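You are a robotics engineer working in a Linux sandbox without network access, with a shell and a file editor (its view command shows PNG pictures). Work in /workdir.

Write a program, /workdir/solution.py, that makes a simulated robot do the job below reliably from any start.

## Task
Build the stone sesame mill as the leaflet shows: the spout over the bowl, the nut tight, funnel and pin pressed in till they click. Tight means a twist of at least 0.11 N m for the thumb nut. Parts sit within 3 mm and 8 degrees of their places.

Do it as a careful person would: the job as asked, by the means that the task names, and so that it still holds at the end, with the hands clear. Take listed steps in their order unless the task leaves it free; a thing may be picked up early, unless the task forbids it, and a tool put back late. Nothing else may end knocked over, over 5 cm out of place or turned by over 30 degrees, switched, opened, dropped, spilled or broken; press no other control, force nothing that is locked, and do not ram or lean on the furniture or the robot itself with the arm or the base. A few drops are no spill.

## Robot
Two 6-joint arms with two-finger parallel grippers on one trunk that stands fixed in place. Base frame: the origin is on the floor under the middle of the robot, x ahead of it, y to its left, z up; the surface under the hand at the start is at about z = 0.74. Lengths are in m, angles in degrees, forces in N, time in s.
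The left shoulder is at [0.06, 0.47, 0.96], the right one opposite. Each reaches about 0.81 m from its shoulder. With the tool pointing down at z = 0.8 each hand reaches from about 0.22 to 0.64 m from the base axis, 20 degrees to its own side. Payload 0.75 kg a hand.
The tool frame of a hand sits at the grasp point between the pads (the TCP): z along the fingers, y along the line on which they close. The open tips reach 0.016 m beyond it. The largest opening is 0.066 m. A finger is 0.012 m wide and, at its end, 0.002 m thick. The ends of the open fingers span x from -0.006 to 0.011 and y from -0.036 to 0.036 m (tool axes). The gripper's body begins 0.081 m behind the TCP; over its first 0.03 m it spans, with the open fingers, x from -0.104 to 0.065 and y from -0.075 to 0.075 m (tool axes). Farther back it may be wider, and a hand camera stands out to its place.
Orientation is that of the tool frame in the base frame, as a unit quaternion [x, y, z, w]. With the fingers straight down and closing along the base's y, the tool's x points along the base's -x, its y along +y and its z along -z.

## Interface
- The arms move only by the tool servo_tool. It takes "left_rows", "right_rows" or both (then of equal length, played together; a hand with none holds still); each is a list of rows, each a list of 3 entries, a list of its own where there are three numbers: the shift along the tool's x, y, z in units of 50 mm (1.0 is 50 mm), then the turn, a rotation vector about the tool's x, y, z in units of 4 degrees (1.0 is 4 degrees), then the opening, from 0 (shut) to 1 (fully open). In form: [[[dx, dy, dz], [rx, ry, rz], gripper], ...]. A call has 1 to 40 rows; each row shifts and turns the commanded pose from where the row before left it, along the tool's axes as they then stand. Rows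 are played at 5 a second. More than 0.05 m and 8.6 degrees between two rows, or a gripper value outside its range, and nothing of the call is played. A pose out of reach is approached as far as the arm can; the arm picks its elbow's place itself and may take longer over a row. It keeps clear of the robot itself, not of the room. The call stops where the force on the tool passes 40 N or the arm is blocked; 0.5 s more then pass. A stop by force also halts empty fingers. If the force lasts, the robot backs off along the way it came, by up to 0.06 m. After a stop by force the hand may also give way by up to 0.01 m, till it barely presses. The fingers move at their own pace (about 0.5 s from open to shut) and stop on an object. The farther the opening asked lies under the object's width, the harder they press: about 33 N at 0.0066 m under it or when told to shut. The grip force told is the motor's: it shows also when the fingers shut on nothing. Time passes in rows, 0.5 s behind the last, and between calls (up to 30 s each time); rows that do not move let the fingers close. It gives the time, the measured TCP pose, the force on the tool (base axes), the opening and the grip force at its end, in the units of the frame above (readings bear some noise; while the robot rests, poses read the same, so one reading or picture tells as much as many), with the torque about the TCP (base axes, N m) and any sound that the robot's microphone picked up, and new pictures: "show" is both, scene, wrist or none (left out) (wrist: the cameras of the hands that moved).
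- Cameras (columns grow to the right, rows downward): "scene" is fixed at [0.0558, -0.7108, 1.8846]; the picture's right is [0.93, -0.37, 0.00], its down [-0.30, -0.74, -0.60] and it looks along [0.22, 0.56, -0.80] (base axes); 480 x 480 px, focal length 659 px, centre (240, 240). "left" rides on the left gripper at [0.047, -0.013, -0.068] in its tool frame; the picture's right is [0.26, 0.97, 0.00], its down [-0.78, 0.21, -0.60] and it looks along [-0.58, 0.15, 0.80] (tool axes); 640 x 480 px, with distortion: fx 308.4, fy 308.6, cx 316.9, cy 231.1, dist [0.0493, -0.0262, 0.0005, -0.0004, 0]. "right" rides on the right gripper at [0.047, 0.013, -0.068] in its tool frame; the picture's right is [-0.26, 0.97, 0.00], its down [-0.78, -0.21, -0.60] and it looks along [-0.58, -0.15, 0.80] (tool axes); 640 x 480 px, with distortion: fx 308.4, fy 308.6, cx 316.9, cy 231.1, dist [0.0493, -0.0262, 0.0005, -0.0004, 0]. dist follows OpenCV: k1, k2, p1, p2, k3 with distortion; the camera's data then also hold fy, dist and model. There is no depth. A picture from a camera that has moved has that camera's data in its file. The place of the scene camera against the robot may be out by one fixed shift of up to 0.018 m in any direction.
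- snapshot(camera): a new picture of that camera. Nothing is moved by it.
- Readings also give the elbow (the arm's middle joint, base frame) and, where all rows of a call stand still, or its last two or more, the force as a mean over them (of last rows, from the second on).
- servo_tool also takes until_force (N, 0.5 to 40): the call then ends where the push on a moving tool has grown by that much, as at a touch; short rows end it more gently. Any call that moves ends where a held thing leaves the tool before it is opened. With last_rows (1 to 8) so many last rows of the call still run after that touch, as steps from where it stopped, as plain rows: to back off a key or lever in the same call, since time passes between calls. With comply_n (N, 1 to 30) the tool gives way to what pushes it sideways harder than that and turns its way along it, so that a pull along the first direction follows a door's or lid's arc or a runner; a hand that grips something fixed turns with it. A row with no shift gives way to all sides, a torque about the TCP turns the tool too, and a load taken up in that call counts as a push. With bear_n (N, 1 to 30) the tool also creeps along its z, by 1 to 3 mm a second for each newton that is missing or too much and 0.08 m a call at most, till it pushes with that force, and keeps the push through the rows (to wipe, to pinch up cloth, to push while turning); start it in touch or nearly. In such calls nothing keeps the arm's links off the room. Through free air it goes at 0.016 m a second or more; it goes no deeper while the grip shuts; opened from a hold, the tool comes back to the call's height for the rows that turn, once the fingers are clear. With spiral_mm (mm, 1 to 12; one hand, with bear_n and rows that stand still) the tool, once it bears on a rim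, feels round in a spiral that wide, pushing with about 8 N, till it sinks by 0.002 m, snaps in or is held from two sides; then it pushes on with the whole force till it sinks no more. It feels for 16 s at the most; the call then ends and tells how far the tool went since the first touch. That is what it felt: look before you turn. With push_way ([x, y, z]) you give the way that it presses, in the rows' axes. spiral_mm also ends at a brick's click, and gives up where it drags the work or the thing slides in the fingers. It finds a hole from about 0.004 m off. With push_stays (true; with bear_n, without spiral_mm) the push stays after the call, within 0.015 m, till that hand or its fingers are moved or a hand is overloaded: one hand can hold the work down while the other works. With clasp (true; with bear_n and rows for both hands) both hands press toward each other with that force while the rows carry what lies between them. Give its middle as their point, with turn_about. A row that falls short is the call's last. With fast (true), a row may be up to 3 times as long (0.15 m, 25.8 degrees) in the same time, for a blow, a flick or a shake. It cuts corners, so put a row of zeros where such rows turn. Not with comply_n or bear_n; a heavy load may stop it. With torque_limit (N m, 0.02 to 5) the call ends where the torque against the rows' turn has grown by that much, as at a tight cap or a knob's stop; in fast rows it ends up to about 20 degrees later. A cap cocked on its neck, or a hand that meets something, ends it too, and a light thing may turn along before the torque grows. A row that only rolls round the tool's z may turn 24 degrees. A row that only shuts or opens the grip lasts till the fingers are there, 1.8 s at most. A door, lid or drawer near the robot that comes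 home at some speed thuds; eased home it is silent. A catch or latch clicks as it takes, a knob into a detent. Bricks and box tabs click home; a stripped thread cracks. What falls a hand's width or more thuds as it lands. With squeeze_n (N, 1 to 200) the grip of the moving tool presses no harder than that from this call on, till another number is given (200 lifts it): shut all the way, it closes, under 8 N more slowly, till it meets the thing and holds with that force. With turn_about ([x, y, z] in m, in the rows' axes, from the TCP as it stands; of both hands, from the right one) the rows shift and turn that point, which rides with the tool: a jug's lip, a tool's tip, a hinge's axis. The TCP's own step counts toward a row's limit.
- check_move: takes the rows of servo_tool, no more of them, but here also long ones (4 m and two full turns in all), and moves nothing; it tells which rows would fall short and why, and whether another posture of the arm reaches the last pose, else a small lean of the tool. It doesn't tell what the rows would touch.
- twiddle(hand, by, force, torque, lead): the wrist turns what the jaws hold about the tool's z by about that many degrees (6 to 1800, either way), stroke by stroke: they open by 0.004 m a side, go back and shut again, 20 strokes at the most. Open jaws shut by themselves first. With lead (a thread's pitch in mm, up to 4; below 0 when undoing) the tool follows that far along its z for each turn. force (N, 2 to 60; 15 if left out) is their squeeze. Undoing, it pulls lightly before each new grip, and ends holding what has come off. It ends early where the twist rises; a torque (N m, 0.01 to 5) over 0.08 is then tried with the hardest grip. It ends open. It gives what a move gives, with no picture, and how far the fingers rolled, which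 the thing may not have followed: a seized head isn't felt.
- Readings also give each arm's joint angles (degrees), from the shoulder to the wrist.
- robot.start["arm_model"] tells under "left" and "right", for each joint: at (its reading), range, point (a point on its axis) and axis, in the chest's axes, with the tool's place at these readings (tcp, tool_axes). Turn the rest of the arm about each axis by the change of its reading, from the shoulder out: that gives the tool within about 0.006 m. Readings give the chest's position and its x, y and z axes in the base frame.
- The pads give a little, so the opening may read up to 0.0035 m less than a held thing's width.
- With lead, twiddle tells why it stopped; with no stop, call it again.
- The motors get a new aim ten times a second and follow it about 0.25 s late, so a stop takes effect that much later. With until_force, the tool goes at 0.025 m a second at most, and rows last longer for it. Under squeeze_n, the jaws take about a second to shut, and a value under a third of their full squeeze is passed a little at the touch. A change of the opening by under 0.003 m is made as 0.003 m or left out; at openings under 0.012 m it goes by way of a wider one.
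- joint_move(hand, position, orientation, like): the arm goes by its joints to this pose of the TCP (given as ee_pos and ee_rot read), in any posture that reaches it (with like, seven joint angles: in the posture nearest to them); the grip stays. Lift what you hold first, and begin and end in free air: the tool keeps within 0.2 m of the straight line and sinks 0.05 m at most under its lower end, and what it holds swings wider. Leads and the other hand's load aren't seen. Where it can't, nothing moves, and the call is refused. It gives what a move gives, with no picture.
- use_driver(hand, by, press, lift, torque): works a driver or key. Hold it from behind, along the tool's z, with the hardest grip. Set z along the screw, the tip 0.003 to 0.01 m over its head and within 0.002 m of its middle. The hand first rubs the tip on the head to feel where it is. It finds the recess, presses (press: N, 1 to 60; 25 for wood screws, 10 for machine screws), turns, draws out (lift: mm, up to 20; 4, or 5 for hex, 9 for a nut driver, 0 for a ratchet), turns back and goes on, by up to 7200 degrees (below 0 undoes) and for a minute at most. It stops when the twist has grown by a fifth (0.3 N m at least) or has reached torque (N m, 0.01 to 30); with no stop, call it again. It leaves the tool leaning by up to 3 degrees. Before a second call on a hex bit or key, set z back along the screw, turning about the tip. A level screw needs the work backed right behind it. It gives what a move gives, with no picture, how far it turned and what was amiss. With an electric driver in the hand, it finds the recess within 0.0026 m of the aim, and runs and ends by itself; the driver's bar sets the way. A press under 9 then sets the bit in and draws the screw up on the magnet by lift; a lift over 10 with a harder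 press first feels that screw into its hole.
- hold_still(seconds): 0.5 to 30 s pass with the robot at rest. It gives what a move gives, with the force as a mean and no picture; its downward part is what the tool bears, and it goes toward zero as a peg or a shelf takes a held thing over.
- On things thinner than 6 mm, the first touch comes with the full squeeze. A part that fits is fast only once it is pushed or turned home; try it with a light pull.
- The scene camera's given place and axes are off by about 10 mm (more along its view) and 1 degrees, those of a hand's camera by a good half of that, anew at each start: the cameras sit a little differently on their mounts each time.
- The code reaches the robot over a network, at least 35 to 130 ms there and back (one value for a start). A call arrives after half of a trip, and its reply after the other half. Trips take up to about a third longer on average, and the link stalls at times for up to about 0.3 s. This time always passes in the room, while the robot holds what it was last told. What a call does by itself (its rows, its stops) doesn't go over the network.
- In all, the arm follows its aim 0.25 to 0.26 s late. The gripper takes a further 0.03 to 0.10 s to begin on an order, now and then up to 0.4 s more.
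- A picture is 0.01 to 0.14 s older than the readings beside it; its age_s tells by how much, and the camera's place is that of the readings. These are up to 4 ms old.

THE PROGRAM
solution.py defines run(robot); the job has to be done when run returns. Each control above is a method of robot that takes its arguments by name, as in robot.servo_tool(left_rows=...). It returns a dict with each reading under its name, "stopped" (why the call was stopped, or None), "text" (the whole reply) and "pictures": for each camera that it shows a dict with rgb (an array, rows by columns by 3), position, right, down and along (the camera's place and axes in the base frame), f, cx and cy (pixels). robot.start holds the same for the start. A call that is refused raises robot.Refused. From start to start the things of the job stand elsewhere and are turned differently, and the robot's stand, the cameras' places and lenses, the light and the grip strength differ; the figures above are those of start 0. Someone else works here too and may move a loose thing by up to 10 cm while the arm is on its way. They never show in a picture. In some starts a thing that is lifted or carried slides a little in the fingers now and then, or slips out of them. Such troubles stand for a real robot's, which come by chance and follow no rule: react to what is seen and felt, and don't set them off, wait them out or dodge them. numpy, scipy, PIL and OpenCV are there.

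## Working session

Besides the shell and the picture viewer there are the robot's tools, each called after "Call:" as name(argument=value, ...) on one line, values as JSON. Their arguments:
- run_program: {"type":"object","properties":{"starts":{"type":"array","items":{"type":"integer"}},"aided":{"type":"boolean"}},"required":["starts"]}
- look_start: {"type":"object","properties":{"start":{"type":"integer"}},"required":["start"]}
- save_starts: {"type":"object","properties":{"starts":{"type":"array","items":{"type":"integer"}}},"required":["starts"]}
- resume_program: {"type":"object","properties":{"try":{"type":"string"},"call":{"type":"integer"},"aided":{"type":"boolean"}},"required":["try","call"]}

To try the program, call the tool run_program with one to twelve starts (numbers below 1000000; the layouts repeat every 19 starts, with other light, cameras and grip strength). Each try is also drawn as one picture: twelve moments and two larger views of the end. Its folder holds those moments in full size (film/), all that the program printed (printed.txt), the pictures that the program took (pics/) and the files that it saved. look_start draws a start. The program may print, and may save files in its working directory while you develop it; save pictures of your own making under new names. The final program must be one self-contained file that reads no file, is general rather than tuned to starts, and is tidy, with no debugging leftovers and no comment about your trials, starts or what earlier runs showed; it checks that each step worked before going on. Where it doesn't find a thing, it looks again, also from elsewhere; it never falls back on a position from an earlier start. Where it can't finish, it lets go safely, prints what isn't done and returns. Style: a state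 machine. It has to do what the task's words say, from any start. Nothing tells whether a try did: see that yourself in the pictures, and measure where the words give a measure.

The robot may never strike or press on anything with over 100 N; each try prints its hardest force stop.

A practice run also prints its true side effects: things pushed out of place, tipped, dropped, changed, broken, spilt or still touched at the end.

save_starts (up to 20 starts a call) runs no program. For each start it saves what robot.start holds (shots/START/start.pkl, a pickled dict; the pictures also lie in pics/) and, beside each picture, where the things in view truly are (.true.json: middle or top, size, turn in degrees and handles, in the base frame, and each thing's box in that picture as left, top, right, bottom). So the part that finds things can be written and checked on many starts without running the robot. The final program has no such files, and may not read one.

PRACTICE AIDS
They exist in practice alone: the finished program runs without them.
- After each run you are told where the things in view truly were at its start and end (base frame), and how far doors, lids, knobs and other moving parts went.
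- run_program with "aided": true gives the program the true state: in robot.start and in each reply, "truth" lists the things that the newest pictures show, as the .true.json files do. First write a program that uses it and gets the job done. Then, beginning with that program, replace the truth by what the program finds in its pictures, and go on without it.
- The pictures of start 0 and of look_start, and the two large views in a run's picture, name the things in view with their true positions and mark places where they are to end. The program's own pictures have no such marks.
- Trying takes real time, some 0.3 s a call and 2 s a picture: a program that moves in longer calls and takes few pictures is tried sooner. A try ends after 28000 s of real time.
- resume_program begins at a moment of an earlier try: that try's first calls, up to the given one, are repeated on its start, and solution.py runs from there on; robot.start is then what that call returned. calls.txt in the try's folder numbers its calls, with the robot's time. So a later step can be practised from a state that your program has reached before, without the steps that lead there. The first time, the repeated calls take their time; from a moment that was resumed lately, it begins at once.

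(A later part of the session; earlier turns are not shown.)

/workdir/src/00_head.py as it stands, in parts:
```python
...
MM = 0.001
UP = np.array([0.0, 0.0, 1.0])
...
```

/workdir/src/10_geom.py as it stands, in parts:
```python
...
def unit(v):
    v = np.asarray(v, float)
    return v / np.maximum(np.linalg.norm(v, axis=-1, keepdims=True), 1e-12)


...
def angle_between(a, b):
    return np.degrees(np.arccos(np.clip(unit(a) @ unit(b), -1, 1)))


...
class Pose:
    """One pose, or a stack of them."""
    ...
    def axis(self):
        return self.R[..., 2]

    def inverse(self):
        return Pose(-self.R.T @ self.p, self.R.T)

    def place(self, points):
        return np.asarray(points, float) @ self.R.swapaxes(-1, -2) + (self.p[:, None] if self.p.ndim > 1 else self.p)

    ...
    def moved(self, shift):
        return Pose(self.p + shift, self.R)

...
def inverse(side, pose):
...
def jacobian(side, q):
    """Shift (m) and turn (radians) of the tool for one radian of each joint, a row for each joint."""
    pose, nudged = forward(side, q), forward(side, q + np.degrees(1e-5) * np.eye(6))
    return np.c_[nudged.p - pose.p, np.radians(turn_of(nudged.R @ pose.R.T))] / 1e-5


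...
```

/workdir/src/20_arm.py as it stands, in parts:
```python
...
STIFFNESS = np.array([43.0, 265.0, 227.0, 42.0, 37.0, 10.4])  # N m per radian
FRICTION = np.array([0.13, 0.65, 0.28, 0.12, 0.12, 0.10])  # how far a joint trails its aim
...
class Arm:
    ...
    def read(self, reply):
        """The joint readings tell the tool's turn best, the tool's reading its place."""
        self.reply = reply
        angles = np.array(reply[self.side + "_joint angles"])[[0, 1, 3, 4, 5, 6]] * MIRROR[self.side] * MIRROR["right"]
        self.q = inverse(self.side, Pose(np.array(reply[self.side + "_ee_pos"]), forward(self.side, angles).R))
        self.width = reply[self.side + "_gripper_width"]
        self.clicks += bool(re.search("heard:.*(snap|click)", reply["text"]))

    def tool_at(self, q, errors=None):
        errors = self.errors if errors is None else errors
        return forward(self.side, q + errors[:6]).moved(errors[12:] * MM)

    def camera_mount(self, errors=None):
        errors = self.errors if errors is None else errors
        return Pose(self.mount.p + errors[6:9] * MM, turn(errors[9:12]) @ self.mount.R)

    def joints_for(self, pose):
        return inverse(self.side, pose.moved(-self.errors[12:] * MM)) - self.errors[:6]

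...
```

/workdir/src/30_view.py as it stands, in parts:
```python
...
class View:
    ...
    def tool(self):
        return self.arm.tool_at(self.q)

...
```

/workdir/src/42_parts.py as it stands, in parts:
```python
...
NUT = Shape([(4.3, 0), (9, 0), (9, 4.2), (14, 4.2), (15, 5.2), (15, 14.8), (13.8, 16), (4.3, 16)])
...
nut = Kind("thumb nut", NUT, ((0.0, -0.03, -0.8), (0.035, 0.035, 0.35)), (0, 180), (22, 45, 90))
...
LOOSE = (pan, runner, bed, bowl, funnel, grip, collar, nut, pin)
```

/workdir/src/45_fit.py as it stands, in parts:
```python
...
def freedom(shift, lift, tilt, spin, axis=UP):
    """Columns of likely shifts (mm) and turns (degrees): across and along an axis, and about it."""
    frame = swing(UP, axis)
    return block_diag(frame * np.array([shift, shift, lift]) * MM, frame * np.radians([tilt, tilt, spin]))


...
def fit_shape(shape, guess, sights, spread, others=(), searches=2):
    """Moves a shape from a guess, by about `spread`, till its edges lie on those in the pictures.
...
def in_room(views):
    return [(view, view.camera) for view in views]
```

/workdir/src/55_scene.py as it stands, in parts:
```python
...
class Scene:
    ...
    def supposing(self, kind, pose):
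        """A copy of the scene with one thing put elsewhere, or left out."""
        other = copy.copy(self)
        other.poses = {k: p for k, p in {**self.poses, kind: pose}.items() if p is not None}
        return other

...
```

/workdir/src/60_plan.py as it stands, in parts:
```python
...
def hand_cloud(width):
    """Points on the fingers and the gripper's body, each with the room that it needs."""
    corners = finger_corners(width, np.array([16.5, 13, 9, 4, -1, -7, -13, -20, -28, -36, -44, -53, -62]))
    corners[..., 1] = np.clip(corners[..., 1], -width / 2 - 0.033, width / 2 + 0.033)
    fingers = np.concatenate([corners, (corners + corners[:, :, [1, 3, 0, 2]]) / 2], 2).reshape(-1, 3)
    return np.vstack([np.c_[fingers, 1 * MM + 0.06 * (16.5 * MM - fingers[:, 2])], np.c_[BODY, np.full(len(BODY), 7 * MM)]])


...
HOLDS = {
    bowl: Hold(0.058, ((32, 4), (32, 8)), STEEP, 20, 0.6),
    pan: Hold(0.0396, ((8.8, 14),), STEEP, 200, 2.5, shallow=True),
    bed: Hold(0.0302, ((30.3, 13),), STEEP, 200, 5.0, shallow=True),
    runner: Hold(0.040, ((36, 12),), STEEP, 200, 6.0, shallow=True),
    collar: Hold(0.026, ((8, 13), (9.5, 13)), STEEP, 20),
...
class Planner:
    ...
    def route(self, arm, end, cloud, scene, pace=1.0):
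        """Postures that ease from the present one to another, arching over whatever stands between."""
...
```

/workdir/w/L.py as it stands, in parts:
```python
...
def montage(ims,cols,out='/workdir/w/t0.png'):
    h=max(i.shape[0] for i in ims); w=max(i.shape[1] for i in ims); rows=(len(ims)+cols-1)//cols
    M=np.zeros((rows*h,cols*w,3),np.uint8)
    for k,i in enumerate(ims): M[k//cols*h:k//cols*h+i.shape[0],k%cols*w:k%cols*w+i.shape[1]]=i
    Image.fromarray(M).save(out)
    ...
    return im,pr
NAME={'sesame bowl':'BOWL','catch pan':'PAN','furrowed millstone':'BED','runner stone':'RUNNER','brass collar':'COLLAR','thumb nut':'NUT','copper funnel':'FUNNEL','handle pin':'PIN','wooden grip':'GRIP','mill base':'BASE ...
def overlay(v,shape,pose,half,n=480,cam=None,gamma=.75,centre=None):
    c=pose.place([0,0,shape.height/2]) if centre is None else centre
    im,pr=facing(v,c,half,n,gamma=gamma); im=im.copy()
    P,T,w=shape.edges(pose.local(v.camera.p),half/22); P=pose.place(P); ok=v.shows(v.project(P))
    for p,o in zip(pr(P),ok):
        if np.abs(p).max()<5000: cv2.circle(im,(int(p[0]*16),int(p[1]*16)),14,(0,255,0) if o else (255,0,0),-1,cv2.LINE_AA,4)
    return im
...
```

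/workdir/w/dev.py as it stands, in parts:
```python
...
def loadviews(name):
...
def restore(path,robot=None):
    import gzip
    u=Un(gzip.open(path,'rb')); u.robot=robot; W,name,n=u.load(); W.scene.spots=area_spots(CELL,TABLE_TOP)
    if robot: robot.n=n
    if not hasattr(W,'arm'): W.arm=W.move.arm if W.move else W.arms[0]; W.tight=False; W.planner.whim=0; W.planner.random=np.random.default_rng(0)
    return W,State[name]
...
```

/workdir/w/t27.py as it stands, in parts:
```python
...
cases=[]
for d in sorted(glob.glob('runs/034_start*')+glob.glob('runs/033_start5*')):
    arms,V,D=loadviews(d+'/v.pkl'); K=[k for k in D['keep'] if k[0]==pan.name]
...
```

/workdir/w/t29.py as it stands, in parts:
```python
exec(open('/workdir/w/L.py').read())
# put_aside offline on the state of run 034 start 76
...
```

```bash
cd /workdir; for s in 76 82 91; do echo == $s; awk '/^PLAN runner/{p=1} /^VERIFY runner/{p=0} p' runs/035_start$s/log.txt | grep -v "refit\|down " | cut -c1-200 | head -32; done
```

```text
== 76
PLAN runner stone n 184 t 450
   move 5.7 left True lean 55 [ 4.9  0.9 48.3]
AIM runner stone n 184 t 450
PICK runner stone n 188 t 458
      shut lag [ 0.1  1.1 -0.4] dq [ 0.14 -0.07  0.32 -0.32 -0.2   0.3 ] F [-8.5, 1.2, 6.3] M [0.33, -0.1, 0.14] w 39.1 n 196
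   in hand sup 0.63/0.62 [36.  -0.  32.6] moved [-0.3 -0.1  0. ] [ 0.2 -0.1  0.2] wide [-0.3 -0.1  0.1] [ 0.2 -0.1  0.1] w 39.1 n 116 116
CARRY runner stone n 198 t 471
      over lag [-0.7  0.9 -1.1] dq [-0.01  0.02 -0.06 -0.61  0.32  0.49] F [-0.7, 2.8, -1.0] M [0.13, 0.16, 0.3] w 38.5 n 200
   in hand sup 0.19/0.63 [36.  -0.  32.6] moved [-0.   1.   0.2] [0.6 0.7 0.2] wide [-3.5 -0.7  5.4] [ 3.5 -9.7  1.6] w 38.5 n 121 109
ENTER runner stone n 202 t 483
      probe 0 0 h 56.2 lag [-3.1  1.7 -3.8] dq [-0.11 -0.32  1.12 -0.01 -0.38 -0.35] F [0.6, -1.6, -0.7] M [0.16, 0.18, 0.32] w 38.5 n 214
LOWER runner stone n 214 t 501
      h 37.5 stuck 0 lag [-0.2  0.7  3.3] dq [-0.02 -0.52  0.45  0.4  -0.21 -0.51] F [2.7, -2.4, 0.7] M [0.09, 0.08, 0.27] w 38.5 n 215
      h 17.1 stuck 0 lag [0.3 0.2 1.6] dq [ 0.03 -0.22  0.18  0.21 -0.15 -0.22] F [1.5, -2.0, 0.9] M [0.11, 0.14, 0.33] w 38.5 n 216
      h -0.2 stuck 0 lag [0.7 0.1 4.7] dq [-0.   -0.47  0.15  0.46 -0.01 -0.41] F [-0.6, -0.6, 3.5] M [0.1, 0.28, 0.24] w 38.5 n 217
RELEASE runner stone n 217 t 508
      eased lag [1.1 0.2 1. ] dq [ 0.04 -0.14  0.33  0.83 -0.38 -0.8 ] F [-1.5, 3.1, 6.0] M [-0.31, -0.17, -0.29] w 38.5 n 218
== 82
PLAN runner stone n 266 t 555
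   move 5.7 left True lean 60 [-2.1  5.8 47.5]
AIM runner stone n 266 t 555
PICK runner stone n 270 t 562
      shut lag [-0.7  0.6 -1.2] dq [ 0.02  0.06  0.12 -0.01 -0.    0.21] F [-8.1, 4.2, 6.9] M [-0.19, 0.32, -0.07] w 39.3 n 281
   in hand sup 0.51/0.51 [36.8 -0.3 29.2] moved [-0.  -0.1 -0.1] [-0.6 -0.1 -0.4] wide [-0.  -0.1 -0.1] [-0.6 -0.1 -0.4] w 39.3 n 108 107
CARRY runner stone n 283 t 577
      over lag [-2.9 -2.5  3.5] dq [-0.34 -0.34  0.15 -0.43 -0.13  0.89] F [-8.4, 6.1, -2.4] M [0.2, -0.06, -0.19] w 38.6 n 285
   in hand sup 0.15/0.64 [36.8 -0.3 29.2] moved [0.9 0.1 0.3] [0.2 1.2 0. ] wide [-4.9 -0.3  8.3] [ -3.8 -14.6  -3.4] w 38.6 n 111 118
TROUBLE the runner stone has slid in the fingers
RECOVER runner stone n 286 t 587
CARRY runner stone n 287 t 589
      over lag [2.6 1.2 2.5] dq [ 0.14 -0.04 -0.07  1.2  -0.07 -1.07] F [0.1, -1.9, -1.0] M [0.12, 0.14, 0.31] w 38.6 n 288
   in hand sup 0.46/0.50 [31.9 -0.5 37.5] moved [ 0.2 -0.   0. ] [-0.6 -0.3 -0.5] wide [ 0.2 -0.   0. ] [-0.6 -0.3 -0.5] w 38.6 n 117 119
LOWER runner stone n 289 t 598
      h 23.1 stuck 0 lag [ 0.4 -0.2  0.7] dq [-0.14  0.12 -0.3   0.01  0.55 -0.32] F [-0.2, -1.5, 0.1] M [0.08, 0.11, 0.31] w 38.6 n 290
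      h 1.5 stuck 0 lag [0.4 0.8 0.4] dq [-0.05  0.1  -0.2   0.01  0.48 -0.15] F [-7.8, 3.6, 0.6] M [0.14, 0.1, 0.32] w 38.6 n 291
      h 0.5 stuck 1 lag [2.2 0.2 5.4] dq [-0.05 -0.29 -0.39 -0.05  0.67 -0.28] F [-14.0, 7.3, 6.5] M [-0.23, 0.16, 0.02] w 38.6 n 292
RELEASE runner stone n 292 t 602
      eased lag [2.4 0.3 0.8] dq [ 0.06  0.27 -0.67 -0.32  0.38 -0.24] F [-7.3, 2.4, 6.2] M [0.13, -0.24, 0.19] w 38.6 n 293
CHOOSE runner stone n 295 t 606
LOCATE runner stone n 295 t 606
   inspect runner stone left sup 0.39 moved [ 2.4 -0.  -0.5] tilt 1 yaw 89.1 flecks 0.071 hover 1.0 [0.6136 0.2646 0.7733] [0.613, 0.264, 0.769] 89.0
PLAN runner stone n 299 t 615
   move 5.9 left True lean 60 [-2.1  5.8 47.5]
AIM runner stone n 299 t 616
PICK runner stone n 303 t 624
      shut lag [0.3 1.1 0.2] dq [ 0.09  0.01  0.26  0.86  0.14 -0.4 ] F [-5.4, 2.5, 5.5] M [-0.15, 0.34, -0.06] w 38.9 n 311
   in hand sup 0.53/0.52 [38.5 -0.4 28.7] moved [ 0.2 -0.2 -0.2] [-1.   0.2 -0.8] wide [ 0.2 -0.2 -0.2] [-1.   0.2 -0.7] w 38.9 n 111 112
CARRY runner stone n 313 t 638
      over lag [-2.2 -1.5  2.8] dq [-0.22 -0.34  0.29 -0.57 -0.15  0.99] F [-11.7, 10.4, -3.7] M [0.2, -0.14, -0.02] w 38.6 n 315
   in hand sup 0.14/0.60 [38.5 -0.4 28.7] moved [ 0.9 -0.8 -0.1] [0.9 0.6 0.7] wide [-3.3  0.2  6.2] [ -3.9 -10.9  -2.3] w 38.6 n 113 123
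== 91
PLAN runner stone n 185 t 475
   move 5.7 left True lean 60 [-6.  -1.1 47.5]
AIM runner stone n 185 t 475
PICK runner stone n 189 t 483
      shut lag [ 1.  -0.1 -0.6] dq [-0.01  0.22 -0.34  0.1   0.04 -0.23] F [-3.8, 2.5, 4.4] M [0.12, 0.1, -0.16] w 39.2 n 200
   in hand sup 0.76/0.75 [37.4  0.3 28.9] moved [ 0.   0.  -0.4] [0.2 0.1 0. ] wide [ 0.   0.  -0.4] [0.3 0.1 0.1] w 39.2 n 101 102
CARRY runner stone n 202 t 499
      over lag [-3.5 -1.8  3. ] dq [-0.34 -0.52  0.51 -0.45 -0.25 -0.11] F [-9.1, 7.2, -2.6] M [-0.07, 0.19, -0.23] w 39.2 n 203
   in hand sup 0.65/0.66 [37.4  0.3 28.9] moved [ 0.   0.  -0.3] [ 0.2  0.1 -0. ] wide [-0.1  0.2 -0.2] [ 0.   0.1 -0.2] w 39.2 n 101 101
ENTER runner stone n 205 t 506
      probe 0 0 h 64.8 lag [-0.4  0.7  4.8] dq [ 0.02 -0.59  0.23  0.01 -0.02  0.11] F [1.1, -0.1, 0.1] M [0.14, 0.05, -0.26] w 39.2 n 217
   in hand sup 0.67/0.66 [37.4  0.3 28.9] moved [-0.1  0.2 -0.2] [-0.   0.1 -0.2] wide [-0.1  0.2 -0.2] [ 0.1  0.1 -0.1] w 39.2 n 102 102
      probe 0 0 h 65.9 lag [-0.9  1.1  5.8] dq [ 0.03 -0.83  0.56 -0.35 -0.12  0.53] F [5.5, -3.8, -4.0] M [0.15, 0.05, -0.29] w 39.2 n 222
   in hand sup 0.65/0.65 [37.4  0.3 28.9] moved [ 0.  -0.  -0.4] [0.4 0.1 0.1] wide [ 0.  -0.  -0.4] [0.4 0.1 0.1] w 39.2 n 101 103
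      probe 1 0 h 68.2 lag [-0.9  0.1  8.1] dq [ 0.04 -0.75 -0.01  0.14  0.37 -0.02] F [-0.2, -0.4, -0.8] M [0.13, 0.05, -0.31] w 39.2 n 236
   in hand sup 0.64/0.61 [37.4  0.3 28.9] moved [-0.  -0.  -0.3] [0.5 0.1 0.1] wide [-0.2  0.3 -0. ] [ 0.2  0.1 -0.1] w 39.2 n 103 103
   call 239 servo_tool ['stopped in row 3 (left hand): the force on the tool passed its limit at 40 N (the readings are from after the stop); the commanded pose is now the measured one']
TROUBLE the left arm was stopped: stopped in row 3 (left hand): the force on the tool passed its limit at 40 N (the readings are from after the stop); the commanded pose is now the measured one
RECOVER runner stone n 239 t 549
CARRY runner stone n 240 t 551
      over lag [-4.5 -0.4 -5.6] dq [ 0.07  0.72  0.07  0.44  0.75 -0.1 ] F [1.2, -0.6, -0.2] M [0.38, 0.01, 0.0] w 38.4 n 242
   in hand sup 0.14/0.55 [37.4  0.3 28.9] moved [ 1.3 -0.   1.5] [-0.4 -0.1  0.1] wide [-5.  -0.3  7.9] [  0.1 -15.1  -0.7] w 38.4 n 103 114
TROUBLE the runner stone has slid in the fingers
RECOVER runner stone n 243 t 559
CARRY runner stone n 244 t 560
      over lag [-2.3 -0.  -2.7] dq [-0.11  0.11  0.3  -0.04 -0.27 -0.25] F [0.0, -0.6, 0.0] M [0.08, -0.02, 0.23] w 38.4 n 246
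   in hand sup 0.53/0.53 [32.4  0.  36.8] moved [ 0.2 -0.1 -0. ] [0.4 0.1 0.5] wide [ 0.2 -0.1 -0. ] [0.4 0.1 0.5] w 38.4 n 114 114
LOWER runner stone n 247 t 571
      h 16.6 stuck 0 lag [ 0.5  1.1 -0.6] dq [ 0.04  0.18 -0.1  -0.11  0.3   0.08] F [-5.3, 5.2, 0.0] M [-0.25, 0.21, -0.07] w 38.4 n 248
      h 0.1 stuck 0 lag [ 1.5 -0.7  5.1] dq [-0.02 -0.64  0.03  0.06  0.21  0.44] F [-9.7, 6.9, 10.8] M [-0.14, 0.32, -0.02] w 38.4 n 249
RELEASE runner stone n 249 t 576
      eased lag [ 1.7 -0.8  0.9] dq [ 0.01  0.09 -0.28  0.15  0.17 -0.13] F [-3.8, 3.3, 8.9] M [0.38, -0.27, 0.15] w 38.4 n 250
```

```bash
cd /workdir; export OMP_NUM_THREADS=1; cat > w/t30.py <<'E'
exec(open('/workdir/w/L.py').read())
for d in sorted(glob.glob('runs/035_start*'))+sorted(glob.glob('runs/034_start*')):
  out=[]
  for name in ('catch','furrowed','runner'):
    ck=sorted(glob.glob(f'{d}/ck/*_ENTER_{name}.pkl')+glob.glob(f'{d}/ck/*_RECOVER_{name}.pkl'),key=lambda s:int(s.split('/')[-1].split('_')[0]))
    if not ck: continue
    W,s=restore(ck[0]); m=W.move; arm=m.arm; kind=W.kind
    if m is None: continue
    pose=W.scene.poses[kind]; start=arm.joints_for((pose@m.grasp).moved(.04*UP)); end=arm.goal; arm.goal=start
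    held=m.grasp.inverse()
    cloud=np.vstack([hand_cloud(.04), np.pad(held.place(kind.shape.points), ((0, 0), (0, 1)))])
    P=W.planner.route(arm,end,cloud,W.scene.supposing(kind,None),.6); T=arm.tool_at(P)@held
    up=(arm.tool_at(P).R.swapaxes(1,2)@UP); sw=np.degrees(np.arctan2(up[:,0],-up[:,2])-np.arctan2(held.axis[0],-held.axis[2]))
    out.append('%s lean %2.0f rows %d tilt %2.0f swing %3.0f..%3.0f'%(name[:3],angle_between(m.grasp.axis,-UP),len(P),np.degrees(np.arccos(T.R[:,2,2].min())),sw.min(),sw.max()))
  print(d[5:],' | '.join(out))
E
python w/t30.py
```

```text
035_start72 cat lean 45 rows 59 tilt 47 swing  -1.. 47 | fur lean 60 rows 39 tilt 18 swing  -0.. 16 | run lean 60 rows 19 tilt  4 swing  -1..  2
035_start76 cat lean 28 rows 33 tilt  6 swing   0..  6 | fur lean 35 rows 46 tilt 20 swing  -0.. 20 | run lean 55 rows 40 tilt 41 swing  -1.. 41
035_start82 cat lean 40 rows 60 tilt 37 swing  -0.. 37 | fur lean 60 rows 42 tilt 31 swing   0.. 30 | run lean 60 rows 40 tilt 29 swing  -1.. 29
035_start83 cat lean 28 rows 19 tilt  7 swing  -4..  0 | fur lean 28 rows 29 tilt  2 swing  -0..  2 | run lean 28 rows 17 tilt  6 swing  -6..  0
035_start84 cat lean 50 rows 39 tilt 28 swing  -0.. 28 | fur lean 55 rows 33 tilt 33 swing  -1.. 33 | run lean 60 rows 39 tilt 30 swing  -2.. 30
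035_start85 cat lean 28 rows 21 tilt  6 swing  -2..  0 | fur lean 28 rows 24 tilt 13 swing  -0.. 13 | run lean 35 rows 16 tilt  4 swing  -3..  1
035_start86 cat lean 28 rows 32 tilt  3 swing  -1..  3 | fur lean 40 rows 29 tilt  3 swing  -2..  1 | run lean 45 rows 35 tilt 15 swing  -0.. 15
035_start87 cat lean 28 rows 31 tilt 14 swing  -1.. 13 | fur lean 40 rows 22 tilt  3 swing  -1..  0 | run lean 35 rows 23 tilt  2 swing  -1..  0
035_start88 cat lean 28 rows 21 tilt  6 swing  -2..  1 | fur lean 28 rows 21 tilt  7 swing  -0..  6 | run lean 35 rows 16 tilt  5 swing  -3..  0
035_start89 cat lean 28 rows 21 tilt  6 swing  -2..  0 | fur lean 35 rows 23 tilt  4 swing  -4.. -0 | run lean 35 rows 17 tilt  4 swing  -4..  0
035_start90 cat lean 28 rows 26 tilt  3 swing  -1..  1 | fur lean 28 rows 28 tilt  2 swing  -2..  1 | run lean 35 rows 26 tilt  6 swing  -2..  3
035_start91 cat lean 45 rows 59 tilt 47 swing  -2.. 47 | fur lean 60 rows 39 tilt 17 swing  -0.. 16 | run lean 60 rows 20 tilt  3 swing  -1..  2
034_start69 cat lean 28 rows 21 tilt  7 swing  -2..  1 | fur lean 28 rows 22 tilt  6 swing  -1..  5 | run lean 28 rows 16 tilt  5 swing  -5..  0
034_start70 cat lean 28 rows 21 tilt  5 swing  -2..  0 | fur lean 28 rows 23 tilt  4 swing  -4..  0 | run lean 28 rows 17 tilt  5 swing  -5..  1
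034_start71 cat lean 28 rows 26 tilt  3 swing  -1..  0 | fur lean 28 rows 28 tilt  2 swing  -1..  1 | run lean 28 rows 25 tilt  4 swing  -2..  1
034_start72 cat lean 40 rows 57 tilt 42 swing  -1.. 42
034_start73 cat lean 28 rows 22 tilt  7 swing  -2..  1 | fur lean 28 rows 25 tilt  4 swing  -4..  0 | run lean 28 rows 25 tilt  4 swing  -2..  0
034_start74 cat lean 28 rows 31 tilt  3 swing  -1..  3 | fur lean 28 rows 27 tilt  8 swing  -6..  7 | run lean 28 rows 20 tilt  5 swing  -1..  4
034_start75 cat lean 40 rows 22 tilt  6 swing  -5.. -0 | fur lean 35 rows 27 tilt  7 swing  -0..  6 | run lean 40 rows 25 tilt  4 swing  -1..  3
034_start76 cat lean 28 rows 34 tilt  4 swing  -1..  4 | fur lean 28 rows 45 tilt 15 swing  -0.. 15 | run lean 28 rows 20 tilt  4 swing  -1..  3
034_start77 cat lean 35 rows 50 tilt 18 swing  -1.. 18 | fur lean 50 rows 38 tilt 19 swing  -0.. 19 | run lean 60 rows 17 tilt  4 swing  -4.. -0
034_start78 cat lean 35 rows 21 tilt  7 swing  -6.. -0 | fur lean 35 rows 37 tilt  9 swing  -1..  9 | run lean 40 rows 17 tilt  5 swing  -4..  0
034_start79 cat lean 28 rows 22 tilt  7 swing  -3.. -0 | fur lean 28 rows 32 tilt  7 swing  -0..  7 | run lean 28 rows 38 tilt 10 swing  -1..  9
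034_start81 cat lean 35 rows 21 tilt  8 swing  -6..  0 | fur lean 28 rows 27 tilt  7 swing  -7..  3 | run lean 28 rows 18 tilt  4 swing  -4.. -0
```

```bash
cd /workdir; export OMP_NUM_THREADS=1; sed -n 97,131p src/10_geom.py; cat > w/t31.py <<'E'
exec(open('/workdir/w/L.py').read())
def blur(side,q):
    J=jacobian(side,q); return np.linalg.norm(np.linalg.inv(J)[:3]*np.radians(FRICTION)*STIFFNESS)
for d in sorted(glob.glob('runs/035_start*')):
  out=[]
  for name in ('catch','furrowed','runner'):
    ck=sorted(glob.glob(f'{d}/ck/*_ENTER_{name}.pkl')+glob.glob(f'{d}/ck/*_RECOVER_{name}.pkl'),key=lambda s:int(s.split('/')[-1].split('_')[0]))
    if not ck: continue
    W,s=restore(ck[0]); m=W.move; arm=m.arm; kind=W.kind
    if m is None: continue
    pose=W.scene.poses[kind]; start=arm.joints_for(pose@m.grasp); end=arm.goal
    if angle_between(m.grasp.axis,-UP)>36 or d[-2:] in('83','89'): print(d[5:],name,'lean %2.0f'%angle_between(m.grasp.axis,-UP),start.round(0),'%.0f'%blur(arm.side,start),end.round(0),'%.0f'%blur(arm.side,end))
E
python w/t31.py
```

```text
# ---------------------------------------------------------------- arm kinematics
# Joint vectors: waist, upper arm from upright, elbow bend, forearm roll, wrist pitch, wrist roll.

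SHOULDER = {"left": np.array([0.06, 0.47, 0.96]), "right": np.array([0.06, -0.47, 0.96])}
UPPER_ARM, FOREARM, HAND = 0.3059, 0.3000, 0.1997
JOINT_LOW = np.array([-120.0, -70.0, 17.0, -160.0, 14.0, -168.0])
JOINT_HIGH = np.array([120.0, 78.0, 158.0, 160.0, 120.0, 168.0])


def forward(side, q):
    waist, lift, bend, roll, pitch, spin = q.T
    upper, lower = about_z(waist) @ about_y(lift), about_z(waist) @ about_y(lift + bend)
    tool = lower @ about_z(roll) @ about_y(pitch) @ about_z(spin)
    return Pose(SHOULDER[side] + UPPER_ARM * upper[..., 2] + FOREARM * lower[..., 2] + HAND * tool[..., 2], tool)


def inverse(side, pose):
    x, y, z = (pose.p - HAND * pose.axis - SHOULDER[side]).T
    bend = np.arccos(np.clip((x * x + y * y + z * z - UPPER_ARM ** 2 - FOREARM ** 2) / (2 * UPPER_ARM * FOREARM), -1, 1))
    lift = np.arctan2(np.hypot(x, y), z) - np.arctan2(FOREARM * np.sin(bend), UPPER_ARM + FOREARM * np.cos(bend))
    waist = np.arctan2(y, x)
    rest = about_y(-np.degrees(lift + bend)) @ about_z(-np.degrees(waist)) @ pose.R
    return np.degrees([waist, lift, bend, np.arctan2(rest[..., 1, 2], rest[..., 0, 2]),
                       np.arccos(np.clip(rest[..., 2, 2], -1, 1)), np.arctan2(rest[..., 2, 1], -rest[..., 2, 0])]).T


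def jacobian(side, q):
    """Shift (m) and turn (radians) of the tool for one radian of each joint, a row for each joint."""
    pose, nudged = forward(side, q), forward(side, q + np.degrees(1e-5) * np.eye(6))
    return np.c_[nudged.p - pose.p, np.radians(turn_of(nudged.R @ pose.R.T))] / 1e-5


def joint_margin(q):
    """Degrees to the nearest limit, singular wrist or stretched elbow."""
    return np.minimum(q - JOINT_LOW, JOINT_HIGH - q).min(-1)
035_start72 catch lean 45 [-30.  64.  62. -25.  92. 153.] 13 [-57.  52.  46.  38.  53. -66.] 16
035_start72 furrowed lean 60 [ -23.   59.   75.   34.   87. -148.] 12 [-58.  44.  66.  64.  35. -86.] 13
035_start72 runner lean 60 [ -1.  55.  88. -83.  57. 135.] 11 [-37.  44.  65. -68.  37.  82.] 13
035_start76 runner lean 55 [ -8.  61.  71. -63.  64. 124.] 12 [-60.  39.  72.  64.  50. -86.] 12
035_start82 catch lean 40 [ -26.   57.   75.   27.   81. -153.] 12 [-44.  47.  54. -24.  46.  41.] 14
035_start82 furrowed lean 60 [ -15.   54.   91.  115.   34. -149.] 11 [-39.  44.  67. -64.  41.  85.] 13
035_start82 runner lean 60 [ -35.   59.   79.   96.   43. -131.] 12 [-39.  44.  66. -63.  42.  84.] 13
035_start83 catch lean 28 [-10.  33. 119. -49.  35. 127.] 12 [-35.  41.  59. -21.  67.  65.] 14
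035_start83 furrowed lean 28 [-11.  45.  88.  45.  35. -82.] 11 [-42.  33.  69.  -2.  51.  15.] 12
035_start83 runner lean 28 [-15.  45.  86. -28.  29.  62.] 11 [-42.  33.  68.  -2.  52.  15.] 12
035_start84 catch lean 50 [ -54.   47.  106.   58.   60. -147.] 11 [-43.  60.  35. -26.  41.  35.] 21
035_start84 furrowed lean 55 [ 14.  59.  76. -59.  73. 136.] 12 [-51.  56.  41.  28.  32. -35.] 18
035_start84 runner lean 60 [ -48.   60.   76.   69.   67. -129.] 12 [-42.  55.  46. -44.  28.  52.] 17
035_start86 furrowed lean 40 [ 19.  36. 115. -81.  33. 133.] 12 [-45.  38.  64. -24.  45.  46.] 13
035_start86 runner lean 45 [ -36.   44.  101.   76.   41. -125.] 11 [-44.  37.  69. -34.  40.  55.] 12
035_start87 furrowed lean 40 [ -30.   53.   77.   54.   46. -109.] 12 [-57.  41.  60.  29.  45. -49.] 14
035_start89 catch lean 28 [  2.  43.  99. -42.  47. 121.] 11 [-34.  44.  54. -21.  64.  50.] 15
035_start89 furrowed lean 35 [  2.  55.  72. -40.  30.  66.] 12 [-36.  35.  68. -17.  46.  30.] 13
035_start89 runner lean 35 [-10.  50.  81. -49.  34.  84.] 11 [-39.  35.  68.  -8.  45.  13.] 13
035_start91 catch lean 45 [-30.  64.  62. -25.  92. 153.] 13 [-57.  51.  49.  39.  50. -65.] 16
035_start91 furrowed lean 60 [ -24.   59.   75.   35.   87. -147.] 12 [-57.  44.  66.  65.  34. -85.] 13
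035_start91 runner lean 60 [ -1.  55.  88. -83.  57. 135.] 11 [-37.  45.  63. -67.  39.  82.] 13
```

```bash
cd /workdir; ls runs/035_start91 | head; sed -n 232,243p runs/035_start91/calls.txt | cut -c1-400; grep -h "force on the tool passed" runs/0[23]*/log.txt | grep -c TROUBLE; for f in runs/0{28,29,30,33,34,35}*/log.txt; do awk -v f=$f '/^[A-Z_]+ .*n [0-9]+ t/{s=$0} /^TROUBLE.*force on the tool/{print f, s}' $f; done
```

```text
calls.txt
ck
film
film.png
log.txt
pics
printed.txt
solution.py
survey.pkl
v.pkl
232 450.4 s servo_tool
233 451.7 s servo_tool
234 453.2 s servo_tool
235 454.8 s servo_tool
236 456.6 s servo_tool
237 458.4 s servo_tool
238 458.4 s snapshot
239 459.5 s servo_tool
240 461.3 s servo_tool
241 462.3 s joint_move
242 467.1 s servo_tool
243 467.2 s snapshot
26
runs/028_start6/log.txt PRESS handle pin n 697 t 1495
runs/028_start6/log.txt PRESS handle pin n 728 t 1552
runs/028_start6/log.txt PRESS handle pin n 748 t 1583
runs/028_start6/log.txt PRESS handle pin n 767 t 1615
runs/028_start6/log.txt PRESS handle pin n 790 t 1648
runs/030_start38/log.txt PRESS handle pin n 671 t 1549
runs/030_start43/log.txt CARRY furrowed stone n 245 t 567
runs/030_start43/log.txt CARRY furrowed stone n 273 t 615
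runs/030_start43/log.txt CARRY furrowed stone n 301 t 665
runs/033_start50/log.txt RECOVER handle pin n 661 t 1301
runs/033_start59/log.txt CARRY handle pin n 837 t 1568
runs/033_start59/log.txt RECOVER handle pin n 838 t 1571
runs/033_start60/log.txt CARRY handle pin n 590 t 1185
runs/033_start60/log.txt CARRY handle pin n 593 t 1199
runs/033_start60/log.txt CARRY handle pin n 596 t 1206
runs/033_start60/log.txt CARRY handle pin n 599 t 1210
runs/033_start60/log.txt CARRY handle pin n 602 t 1215
runs/033_start60/log.txt CARRY handle pin n 605 t 1220
runs/033_start60/log.txt CARRY handle pin n 608 t 1225
runs/033_start60/log.txt CARRY handle pin n 611 t 1229
runs/033_start60/log.txt CARRY handle pin n 614 t 1234
runs/033_start60/log.txt CARRY handle pin n 617 t 1239
runs/033_start60/log.txt CARRY handle pin n 620 t 1243
runs/035_start91/log.txt ENTER runner stone n 205 t 506
```

```bash
cd /workdir; awk '/^PLAN thumb/{p=1} /^TIGHTEN/{p=0} p' runs/035_start72/log.txt | grep -v "down " | cut -c1-170 | head -60
```

```text
PLAN thumb nut n 306 t 665
   move 5.8 right True lean 28 [-3.4 -0.6 24.9]
AIM thumb nut n 306 t 665
   refit runner stone sup 0.31 n 252 moved [-0.1 -0.1 -0.3] [0.  0.  0.5]
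   runner turned by 1.1
PICK thumb nut n 310 t 671
   refit base sup 0.47 n 71 moved [-1.2 -0.5  0.3] [-0.1 -0.  -0.6]
   refit thumb nut sup 0.52 n 59 moved [ 1.   0.7 -1.5] [ 0.2 -0.5  0. ]
   refit thumb nut sup 0.32 n 172 moved [ 0.2 -0.1 -0.3] [-0.  -0.1  0.1]
   refit thumb nut sup 0.35 n 251 moved [ 0.4  0.1 -0.5] [ 0.1 -0.2  0.1]
      shut lag [-0.9 -1.1 -1.2] dq [-0.08  0.06  0.06 -0.05  0.25  0.02] F [-9.2, -3.7, 3.4] M [0.1, -0.18, -0.12] w 29.1 n 318
   in hand sup 0.72/0.80 [ 6.9 -0.1 23.7] moved [-1.3 -0.4  0.9] [ 0.4 -1.5 -0.1] wide [-1.8 -0.6  1.6] [ 0.5 -2.4 -0.1] w 29.1 n 53 51
CARRY thumb nut n 320 t 683
      over lag [0.1 0.9 0.3] dq [-0.05  0.59 -1.24  0.37  1.03 -0.68] F [-13.7, -15.2, -3.2] M [0.25, -0.09, 0.02] w 29.1 n 321
   in hand sup 0.82/0.82 [ 5.2 -0.6 25.3] moved [ 0.1  0.  -0. ] [ 0.1  0.2 -0.1] wide [ 0.1  0.  -0.1] [ 0.1  0.2 -0.1] w 29.1 n 52 52
   refit base sup 0.45 n 72 moved [-1.5 -0.2  0.5] [-0.  -0.  -0.5]
ENTER thumb nut n 323 t 689
      probe 0 0 h 12.1 lag [1.4 0.2 6. ] dq [-0.05 -0.29 -0.48 -0.08  0.26 -0.08] F [6.2, 6.2, 7.7] M [-0.27, 0.08, 0.02] w 29.1 n 335
   in hand sup 0.86/0.87 [ 5.2 -0.6 25.3] moved [-0.9  0.1  0.1] [-0.4 -4.  -0. ] wide [-1.1  0.1  0.4] [-0.5 -4.6 -0.1] w 29.1 n 51 50
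      probe 0 0 h 12.3 lag [ 0.1 -0.3  6.2] dq [-0.04 -0.8   0.45  0.05 -0.33  0.12] F [5.3, 7.2, 11.0] M [-0.14, 0.29, -0.04] w 29.1 n 346
   in hand sup 0.85/0.85 [ 5.2 -0.6 25.3] moved [-0.9  0.1  0.2] [-0.5 -4.1  0. ] wide [-1.1  0.1  0.4] [-0.5 -4.6 -0.1] w 29.1 n 51 50
      probe 1 0 h 10.8 lag [-0.6 -0.3  4.8] dq [-0.01 -0.93  0.96  0.1  -0.67 -0.07] F [14.9, 15.1, 1.8] M [-0.14, 0.14, -0.02] w 29.1 n 357
   in hand sup 0.85/0.86 [ 5.2 -0.6 25.3] moved [-1.   0.1  0.2] [-0.6 -4.3  0. ] wide [-1.2  0.1  0.5] [-0.6 -4.8 -0.1] w 29.1 n 50 50
      probe -1 0 h 12.2 lag [ 0.2 -0.9  6.1] dq [-0.06 -0.84  0.52 -0.06 -0.27 -0.05] F [9.3, 8.5, 11.2] M [-0.12, 0.3, -0.01] w 29.1 n 362
   in hand sup 0.84/0.86 [ 5.2 -0.6 25.3] moved [-1.   0.1  0.2] [-0.4 -4.4  0. ] wide [-1.2  0.1  0.5] [-0.5 -4.9 -0.1] w 29.1 n 50 50
      probe 0 1 h 12.6 lag [-0.4 -0.6  6.5] dq [ 0.07 -0.52 -0.22 -0.28  0.52  0.48] F [6.8, 6.6, 3.3] M [-0.27, 0.16, 0.01] w 29.1 n 367
   in hand sup 0.83/0.83 [ 5.2 -0.6 25.3] moved [-1.   0.1  0.2] [-0.4 -4.3  0. ] wide [-1.2  0.1  0.5] [-0.4 -4.9 -0.1] w 29.1 n 50 50
      probe 0 -1 h 12.1 lag [-0.7 -0.8  6.1] dq [-0.12 -0.9   0.6   0.38 -0.18 -0.29] F [3.9, 3.4, 9.3] M [-0.28, 0.1, 0.02] w 29.1 n 381
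   in hand sup 0.83/0.86 [ 5.2 -0.6 25.3] moved [-1.   0.1  0.2] [-0.5 -4.3 -0.1] wide [-1.3  0.1  0.5] [-0.6 -5.  -0.2] w 29.1 n 51 50
      probe 2 0 h 12.4 lag [ 1.3 -1.9  6.4] dq [-0.16 -0.61  0.01 -0.16  0.22  0.17] F [15.5, 16.0, 6.0] M [-0.23, 0.19, 0.0] w 29.1 n 389
   in hand sup 0.83/0.85 [ 5.2 -0.6 25.3] moved [-1.   0.1  0.2] [-0.5 -4.4  0. ] wide [-1.2  0.1  0.5] [-0.6 -4.9 -0.1] w 29.1 n 50 50
      probe -2 0 h 12.2 lag [-0.6  0.7  6.1] dq [ 0.1  -0.67  0.22 -0.04 -0.16  0.14] F [7.1, 8.4, 10.5] M [-0.21, 0.16, 0.02] w 29.1 n 397
   in hand sup 0.83/0.84 [ 5.2 -0.6 25.3] moved [-1.1  0.1  0.2] [-0.4 -4.4 -0. ] wide [-1.3  0.1  0.5] [-0.5 -5.  -0.1] w 29.1 n 50 50
      probe 1 1 h 12.5 lag [-0.4  0.5  6.4] dq [ 0.09 -0.39 -0.41 -0.08  0.45  0.28] F [13.0, 12.6, 6.6] M [-0.24, 0.17, -0.01] w 29.1 n 402
   in hand sup 0.80/0.80 [ 5.2 -0.6 25.3] moved [-1.   0.1  0.2] [-0.5 -4.3 -0. ] wide [-1.2  0.1  0.5] [-0.6 -4.9 -0.1] w 29.1 n 51 50
      probe -1 -1 h 12.3 lag [0.8 0.3 6.3] dq [-0.03 -0.26 -0.61 -0.02  0.44  0.05] F [8.7, 8.4, 12.2] M [-0.14, 0.29, 0.02] w 29.1 n 413
   in hand sup 0.81/0.84 [ 5.2 -0.6 25.3] moved [-1.   0.1  0.2] [-0.6 -4.3  0.1] wide [-1.3  0.1  0.5] [-0.6 -4.9 -0.1] w 29.1 n 51 50
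      probe 1 -1 h 12.3 lag [-0.8  0.   6.3] dq [ 0.04 -0.87  0.57  0.04 -0.31  0.14] F [12.9, 15.2, 5.5] M [-0.2, 0.19, 0.02] w 29.1 n 421
   in hand sup 0.85/0.86 [ 5.2 -0.6 25.3] moved [-1.1  0.1  0.3] [-0.6 -4.4 -0. ] wide [-1.3  0.1  0.6] [-0.7 -5.  -0.2] w 29.1 n 50 50
      probe -1 1 h 12.2 lag [-0.4 -0.4  6.1] dq [-0.   -1.02  0.9  -0.01 -0.63  0.02] F [6.9, 7.3, 12.2] M [-0.37, 0.08, -0.03] w 29.1 n 435
   in hand sup 0.83/0.84 [ 5.2 -0.6 25.3] moved [-1.   0.1  0.1] [-0.3 -4.3 -0.1] wide [-1.3  0.   0.4] [-0.3 -4.8 -0.1] w 29.1 n 51 50
TROUBLE the thumb nut doesn't go on
RECOVER thumb nut n 437 t 861
CARRY thumb nut n 438 t 863
      over lag [-2.3 -2.9 -3.6] dq [-0.18 -0.17  1.06  0.16 -0.66 -0.44] F [16.3, 7.1, -5.2] M [-0.18, 0.2, 0.1] w 29.1 n 439
   in hand sup 0.82/0.84 [ 5.2 -0.6 25.3] moved [-1.   0.1  0.1] [-0.3 -4.4  0. ] wide [-1.2  0.1  0.4] [-0.4 -4.9 -0.1] w 29.1 n 51 50
LOWER thumb nut n 440 t 867
      h 19.2 stuck 0 lag [ 0.  -1.6  2.8] dq [-0.13 -0.57  0.57  0.02 -0.3  -0.19] F [-4.0, -1.8, 3.8] M [-0.14, 0.2, 0.09] w 29.1 n 441
      h 0.9 stuck 0 lag [ 0.8 -1.3  3.7] dq [-0.15 -0.56  0.37  0.01 -0.16 -0.32] F [-3.1, -0.5, 4.3] M [-0.17, 0.26, 0.13] w 29.1 n 442
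RELEASE thumb nut n 442 t 871
      eased lag [ 0.7 -1.4  0.8] dq [-0.16 -0.26  0.43  0.1  -0.5  -0.44] F [3.4, 0.8, 1.3] M [-0.13, 0.02, 0.06] w 29.1 n 443
CHOOSE thumb nut n 445 t 874
LOCATE thumb nut n 445 t 874
   inspect thumb nut right sup 0.30 moved [-0.6 -2.9 -2.5] tilt 0 yaw 0.0  hover -1.2 [ 0.561  -0.1966  0.7579] [0.56, -0.199, 0.756] -101.0
   seek thumb nut [([0.561, -0.197, 0.758], 0.917, 0.36, 0.347)]
   inspect thumb nut right sup 0.28 moved [ 0.2  0.4 -0.1] tilt 0 yaw 0.0  hover -1.2 [ 0.561  -0.1964  0.7579] [0.56, -0.199, 0.756] -101.0
   seek thumb nut [([0.561, -0.197, 0.758], 0.887, 0.31, 0.288)]
   inspect thumb nut right sup 0.31 moved [0.1 0.2 0.2] tilt 2 yaw 0.8  hover -1.7 [ 0.5611 -0.1966  0.7578] [0.56, -0.199, 0.756] -101.0
PLAN thumb nut n 503 t 966
   move 6.0 right True lean 28 [-3.4  0.6 24.9]
```

```bash
cd /workdir; for k in thumb funnel handle wooden brass runner furrowed catch; do echo "$k:"; for f in runs/03[345]*/log.txt; do awk -v k=$k '/^[A-Z_]+ .*n [0-9]+ t/{s=($1=="ENTER" && $2==k); if(s) printf "| "} s&&/probe/{printf "%s ", $5}' $f; done; echo; done; awk '/^PLAN thumb/{n++} /^VERIFY thumb/{n=0} n>1' runs/035_start72/log.txt | grep -v "down " | cut -c1-170 | head -24
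```

```text
thumb:
| 7.7 | 8.2 | 8.8 | 9.0 | 8.4 | 9.9 | 7.8 | 10.9 10.9 6.7 | 8.3 | 7.5 | 8.3 | 8.7 | 8.8 | 8.7 | 9.1 | 10.7 12.9 7.8 | 7.8 | 8.1 | 11.5 11.5 6.6 | 9.7 | 12.1 12.3 10.8 12.2 12.6 12.1 12.4 12.2 12.5 12.3 12.3 12.2 | 12.2 10.1 | 8.5 | 11.7 12.3 7.1 | 8.8 | 12.3 10.4 7.3 | 12.9 12.5 7.9 | 13.1 13.1 8.0 | 12.4 8.8 | 11.1 11.8 6.5 | 8.4 | 8.0 | 7.3 
funnel:
| 1.7 | 11.9 2.5 | 2.4 | 10.9 2.2 | 1.6 | 2.0 | 2.0 | 2.4 | 1.5 | 1.9 | 1.8 | 3.0 | 2.2 | 2.1 | 3.2 | 1.8 | 1.9 | 12.1 2.7 | 2.5 | 1.4 | 1.5 | 1.5 | 1.0 | 1.2 | 1.8 | 1.2 | 1.5 | 1.0 | 2.1 
handle:
| 8.4 | 8.4 | 7.8 | 8.1 | 8.6 | 8.6 | 8.1 | 8.2 | 8.2 | 11.6 7.7 | 8.0 | 13.1 8.7 | 8.0 | 8.0 | 8.4 | 6.3 | 12.6 12.4 12.4 8.3 | 11.1 11.2 10.9 10.9 7.5 | 7.6 | 6.1 | 8.1 | 7.8 | 7.6 | 7.9 | 8.0 | 12.0 12.1 11.3 11.9 12.1 8.7 | 8.1 | 7.8 | 7.0 
wooden:
| 31.7 | 41.7 40.0 41.2 41.3 41.2 41.6 41.1 42.4 | 42.4 41.7 42.0 41.7 42.2 41.9 41.3 42.0 44.7 42.0 41.4 41.4 | 41.8 41.5 41.5 41.8 41.5 43.5 41.8 41.8 42.0 41.8 41.9 42.0 | 40.8 40.9 40.6 40.9 41.3 41.0 41.0 42.0 41.0 40.9 41.0 29.0 | 31.4 | 31.3 | 29.6 | 33.4 | 31.6 | 32.8 | 33.5 | 30.9 | 30.2 | 32.2 | 29.8 | 29.9 | 30.0 | 25.8 | 29.7 | 41.5 43.0 42.3 29.7 | 30.4 | 31.3 | 32.7 | 30.0 | 27.0 | 29.0 | 27.1 
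brass:
| 13.5 | 17.3 | 17.1 | 16.4 | 25.7 17.5 | 17.4 | 15.4 | 14.4 | 16.0 | 13.7 | 13.5 | 14.4 | 19.7 | 16.2 | 13.3 | 15.2 | 16.1 | 18.0 | 13.3 | 16.1 | 14.6 | 15.8 | 16.7 | 20.0 | 14.6 | 13.8 | 15.7 | 16.6 | 15.8 | 13.0 | 14.1 | 13.6 | 13.6 
runner:
| 59.1 | 56.8 | 57.1 | 57.0 | 58.3 | 60.4 | 60.8 | 57.9 | 57.3 | 58.0 | 58.8 | 58.9 | 57.7 | 58.3 | 60.6 | 57.9 | 57.4 | 55.2 | 56.4 | 57.7 | 57.8 | 60.9 | 56.2 | 58.9 | 58.5 | 59.4 | 58.4 | 56.8 | 60.1 | 57.4 | 58.3 | 57.3 | 64.8 65.9 68.2 | 58.1 
furrowed:
| 79.1 | 84.0 | 82.5 | 83.5 | 84.8 | 81.4 | 81.6 | 85.6 | 82.5 | 83.9 | 81.6 | 81.8 | 80.9 | 82.1 | 79.8 | 83.2 | 82.4 | 80.7 | 81.3 | 80.6 | 80.6 | 81.5 | 81.7 | 80.8 | 82.3 | 85.9 | 82.3 | 81.0 | 85.3 | 81.8 | 82.3 | 81.2 | 80.7 
catch:
| 97.1 | 95.8 | 95.6 | 96.7 | 95.2 | 95.4 | 98.2 | 94.7 | 94.5 | 95.1 | 96.6 | 95.1 | 94.6 | 96.2 | 95.5 | 96.0 | 98.3 | 99.6 | 95.1 | 94.6 | 96.2 | 92.1 | 95.9 | 93.3 | 95.3 | 94.7 | 95.7 | 95.5 | 94.2 | 97.4 | 95.7 | 94.3 | 93.7 
PLAN thumb nut n 503 t 966
   move 6.0 right True lean 28 [-3.4  0.6 24.9]
AIM thumb nut n 503 t 966
   refit runner stone sup 0.36 n 251 moved [0.1 0.1 0.3] [-0.1  0.  -0.4]
   runner turned by 0.7
PICK thumb nut n 507 t 972
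   refit base sup 0.47 n 72 moved [-1.5 -0.1  0.2] [-0.1 -0.1 -0.5]
   refit thumb nut sup 0.48 n 61 moved [ 1.2 -0.9 -1.3] [-0.  -0.5  0. ]
   refit thumb nut sup 0.27 n 176 moved [ 0.1 -0.2  0. ] [ 0.1 -0.  -0.1]
   refit thumb nut sup 0.27 n 257 moved [ 0.1 -0.1  0.5] [-0.1 -0.   0. ]
      shut lag [-0.  -0.2 -1. ] dq [ 0.01  0.04  0.22 -0.38 -0.35  0.32] F [-5.2, -3.7, 2.7] M [0.06, -0.16, 0.11] w 29.0 n 515
   in hand sup 0.79/0.84 [ 7.3  0.  22.3] moved [-0.6 -0.3  1.7] [-0.5 -1.7  0.2] wide [-0.9 -0.4  2.1] [-0.6 -2.4  0.1] w 29.0 n 54 53
CARRY thumb nut n 517 t 984
      over lag [ 1.7 -1.4  1.8] dq [-0.04 -0.09 -0.09 -0.55  0.05  0.81] F [-13.2, -14.4, -2.7] M [0.13, -0.08, 0.03] w 29.0 n 518
   in hand sup 0.78/0.84 [ 7.3  0.  22.3] moved [-0.4 -0.3  1.6] [-0.2 -1.3  0.1] wide [-0.7 -0.4  2.1] [-0.3 -2.   0.1] w 29.0 n 53 54
   refit base sup 0.48 n 72 moved [-1.5  0.1  0.2] [-0.1 -0.  -0.5]
ENTER thumb nut n 520 t 989
      probe 0 0 h 12.2 lag [ 0.9 -0.5  6.2] dq [-0.04 -0.51 -0.1  -0.17  0.13 -0.09] F [1.0, 1.1, 6.1] M [-0.24, 0.04, 0.02] w 29.0 n 526
   in hand sup 0.74/0.82 [ 7.3  0.  22.3] moved [-0.3 -0.2  1.4] [-0.3 -1.2  0.1] wide [-0.7 -0.3  1.9] [-0.4 -1.9  0.1] w 29.0 n 53 53
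      probe 0 0 h 10.1 lag [0.6 0.  4.1] dq [-0.07 -0.47  0.23  0.07 -0.34  0.11] F [4.3, 3.6, 5.1] M [-0.06, 0.16, -0.04] w 29.0 n 531
RELEASE thumb nut n 531 t 1005
      eased lag [ 0.5 -0.1  0.1] dq [-0.04 -0.39  0.87 -0.1  -1.05  0.26] F [7.2, 6.7, 3.1] M [-0.04, 0.21, -0.08] w 29.0 n 532
TIGHTEN thumb nut n 534 t 1010
   refit thumb nut sup 0.63 n 61 moved [-0.4  2.2 -3.4] [-0. -0.  0.]
```

```bash
cd /workdir; export OMP_NUM_THREADS=1; cat > w/t32.py <<'E'
exec(open('/workdir/w/L.py').read())
CASES=defaultdict(list)
for d in sorted(glob.glob('runs/035_start*')+glob.glob('runs/034_start*')):
    arms,V,D=loadviews(d+'/v.pkl')
    for kind in LOOSE:
        K=[k for k in D['keep'] if k[0]==kind.name]
        i=[n for n,k in enumerate(K) if n and len(k[2])==1 and V[k[2][0]].width<HOLDS[kind].width+2*MM and len(K[n-1][2])>2]
        if i:
            k=K[i[0]-1]; CASES[kind.name].append([Pose(*k[1]),[V[j] for j in k[2]],V[K[i[0]][2][0]],d[5:]])
def bias(sh,cases):
    out=[];sup=[]
    for c in cases:
        f=fit_shape(sh,c[0],in_room(c[1]),freedom(1.5,.7,.5,2),searches=1); row=[]; s=[f.support]
        for v in (c[1][0],c[2]):
            t=c[1][0].tool.inverse()@f.pose; sights=[(v,v.arm.camera_mount())]; m=t.place([0,0,sh.height/2])
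            g=max((fit_shape(sh,t.moved(k*MM*unit(m-sights[0][1].p)),sights,freedom(2,2,1,2),searches=1) for k in (-2,0,2)),key=lambda f:f.support)
            row+=list((g.pose.place([0,0,sh.height/2])-m)*1e3); s.append(g.support)
        out.append(row); sup.append(s)
    return np.mean(sup,0).round(3),np.median(out,0).round(1),(1.5*np.median(np.abs(out-np.median(out,0)),0)).round(1)
if __name__=='__main__' and len(sys.argv)<2:
    for kind in LOOSE: print(kind.name,len(CASES[kind.name]),*bias(kind.shape,CASES[kind.name]))
    C=CASES[nut.name]
    montage([overlay(v,NUT,p,.022,480) for c in C[-4:] for v,p in ((c[1][0],c[0]),(c[1][2],c[0]),(c[2],c[2].tool@c[1][0].tool.inverse()@c[0]))],6)
E
time python w/t32.py
```

```text
catch pan 24 [0.496 0.564 0.624] [-0.   0.  -0.1 -0.2 -0.1 -0.1] [0.2 0.3 0.3 0.3 0.9 0.3]
runner stone 23 [0.471 0.573 0.596] [-0.1  0.  -0.  -0.1  0.2 -0. ] [0.1 0.1 0.2 0.3 0.8 0.3]
furrowed stone 23 [0.422 0.499 0.561] [ 0.  -0.1 -0.1  0.1 -0.2 -0.2] [0.2 0.1 0.4 0.3 0.6 0.3]
bowl 24 [0.494 0.524 0.49 ] [-0.2  0.   0.3 -0.3 -0.4 -0.1] [0.1 0.1 0.2 0.4 0.5 0.9]
funnel 22 [0.416 0.572 0.658] [ 0.2 -0.  -0.2  0.3 -0.4 -0.5] [0.2 0.2 0.2 0.7 0.6 0.5]
wooden grip 22 [0.47  0.507 0.54 ] [-0.  -0.   0.  -0.4  0.  -0.1] [0.3 0.1 0.4 0.5 1.  0.7]
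brass collar 21 [0.455 0.625 0.702] [-0.6 -0.1  0.9 -0.8 -0.4  0.7] [0.3 0.1 0.4 0.5 0.9 0.4]
thumb nut 5 [0.32  0.587 0.734] [-1.4 -0.3  2.  -0.6 -0.5  0.9] [0.9 0.2 0.7 0.2 1.  1.9]
handle pin 23 [0.575 0.651 0.646] [ 0.  -0.  -0.1  0.1 -0.1 -0.1] [0.1 0.1 0.3 0.3 0.6 0.8]
real	0m33.741s
user	0m31.316s
sys	0m1.677s
```

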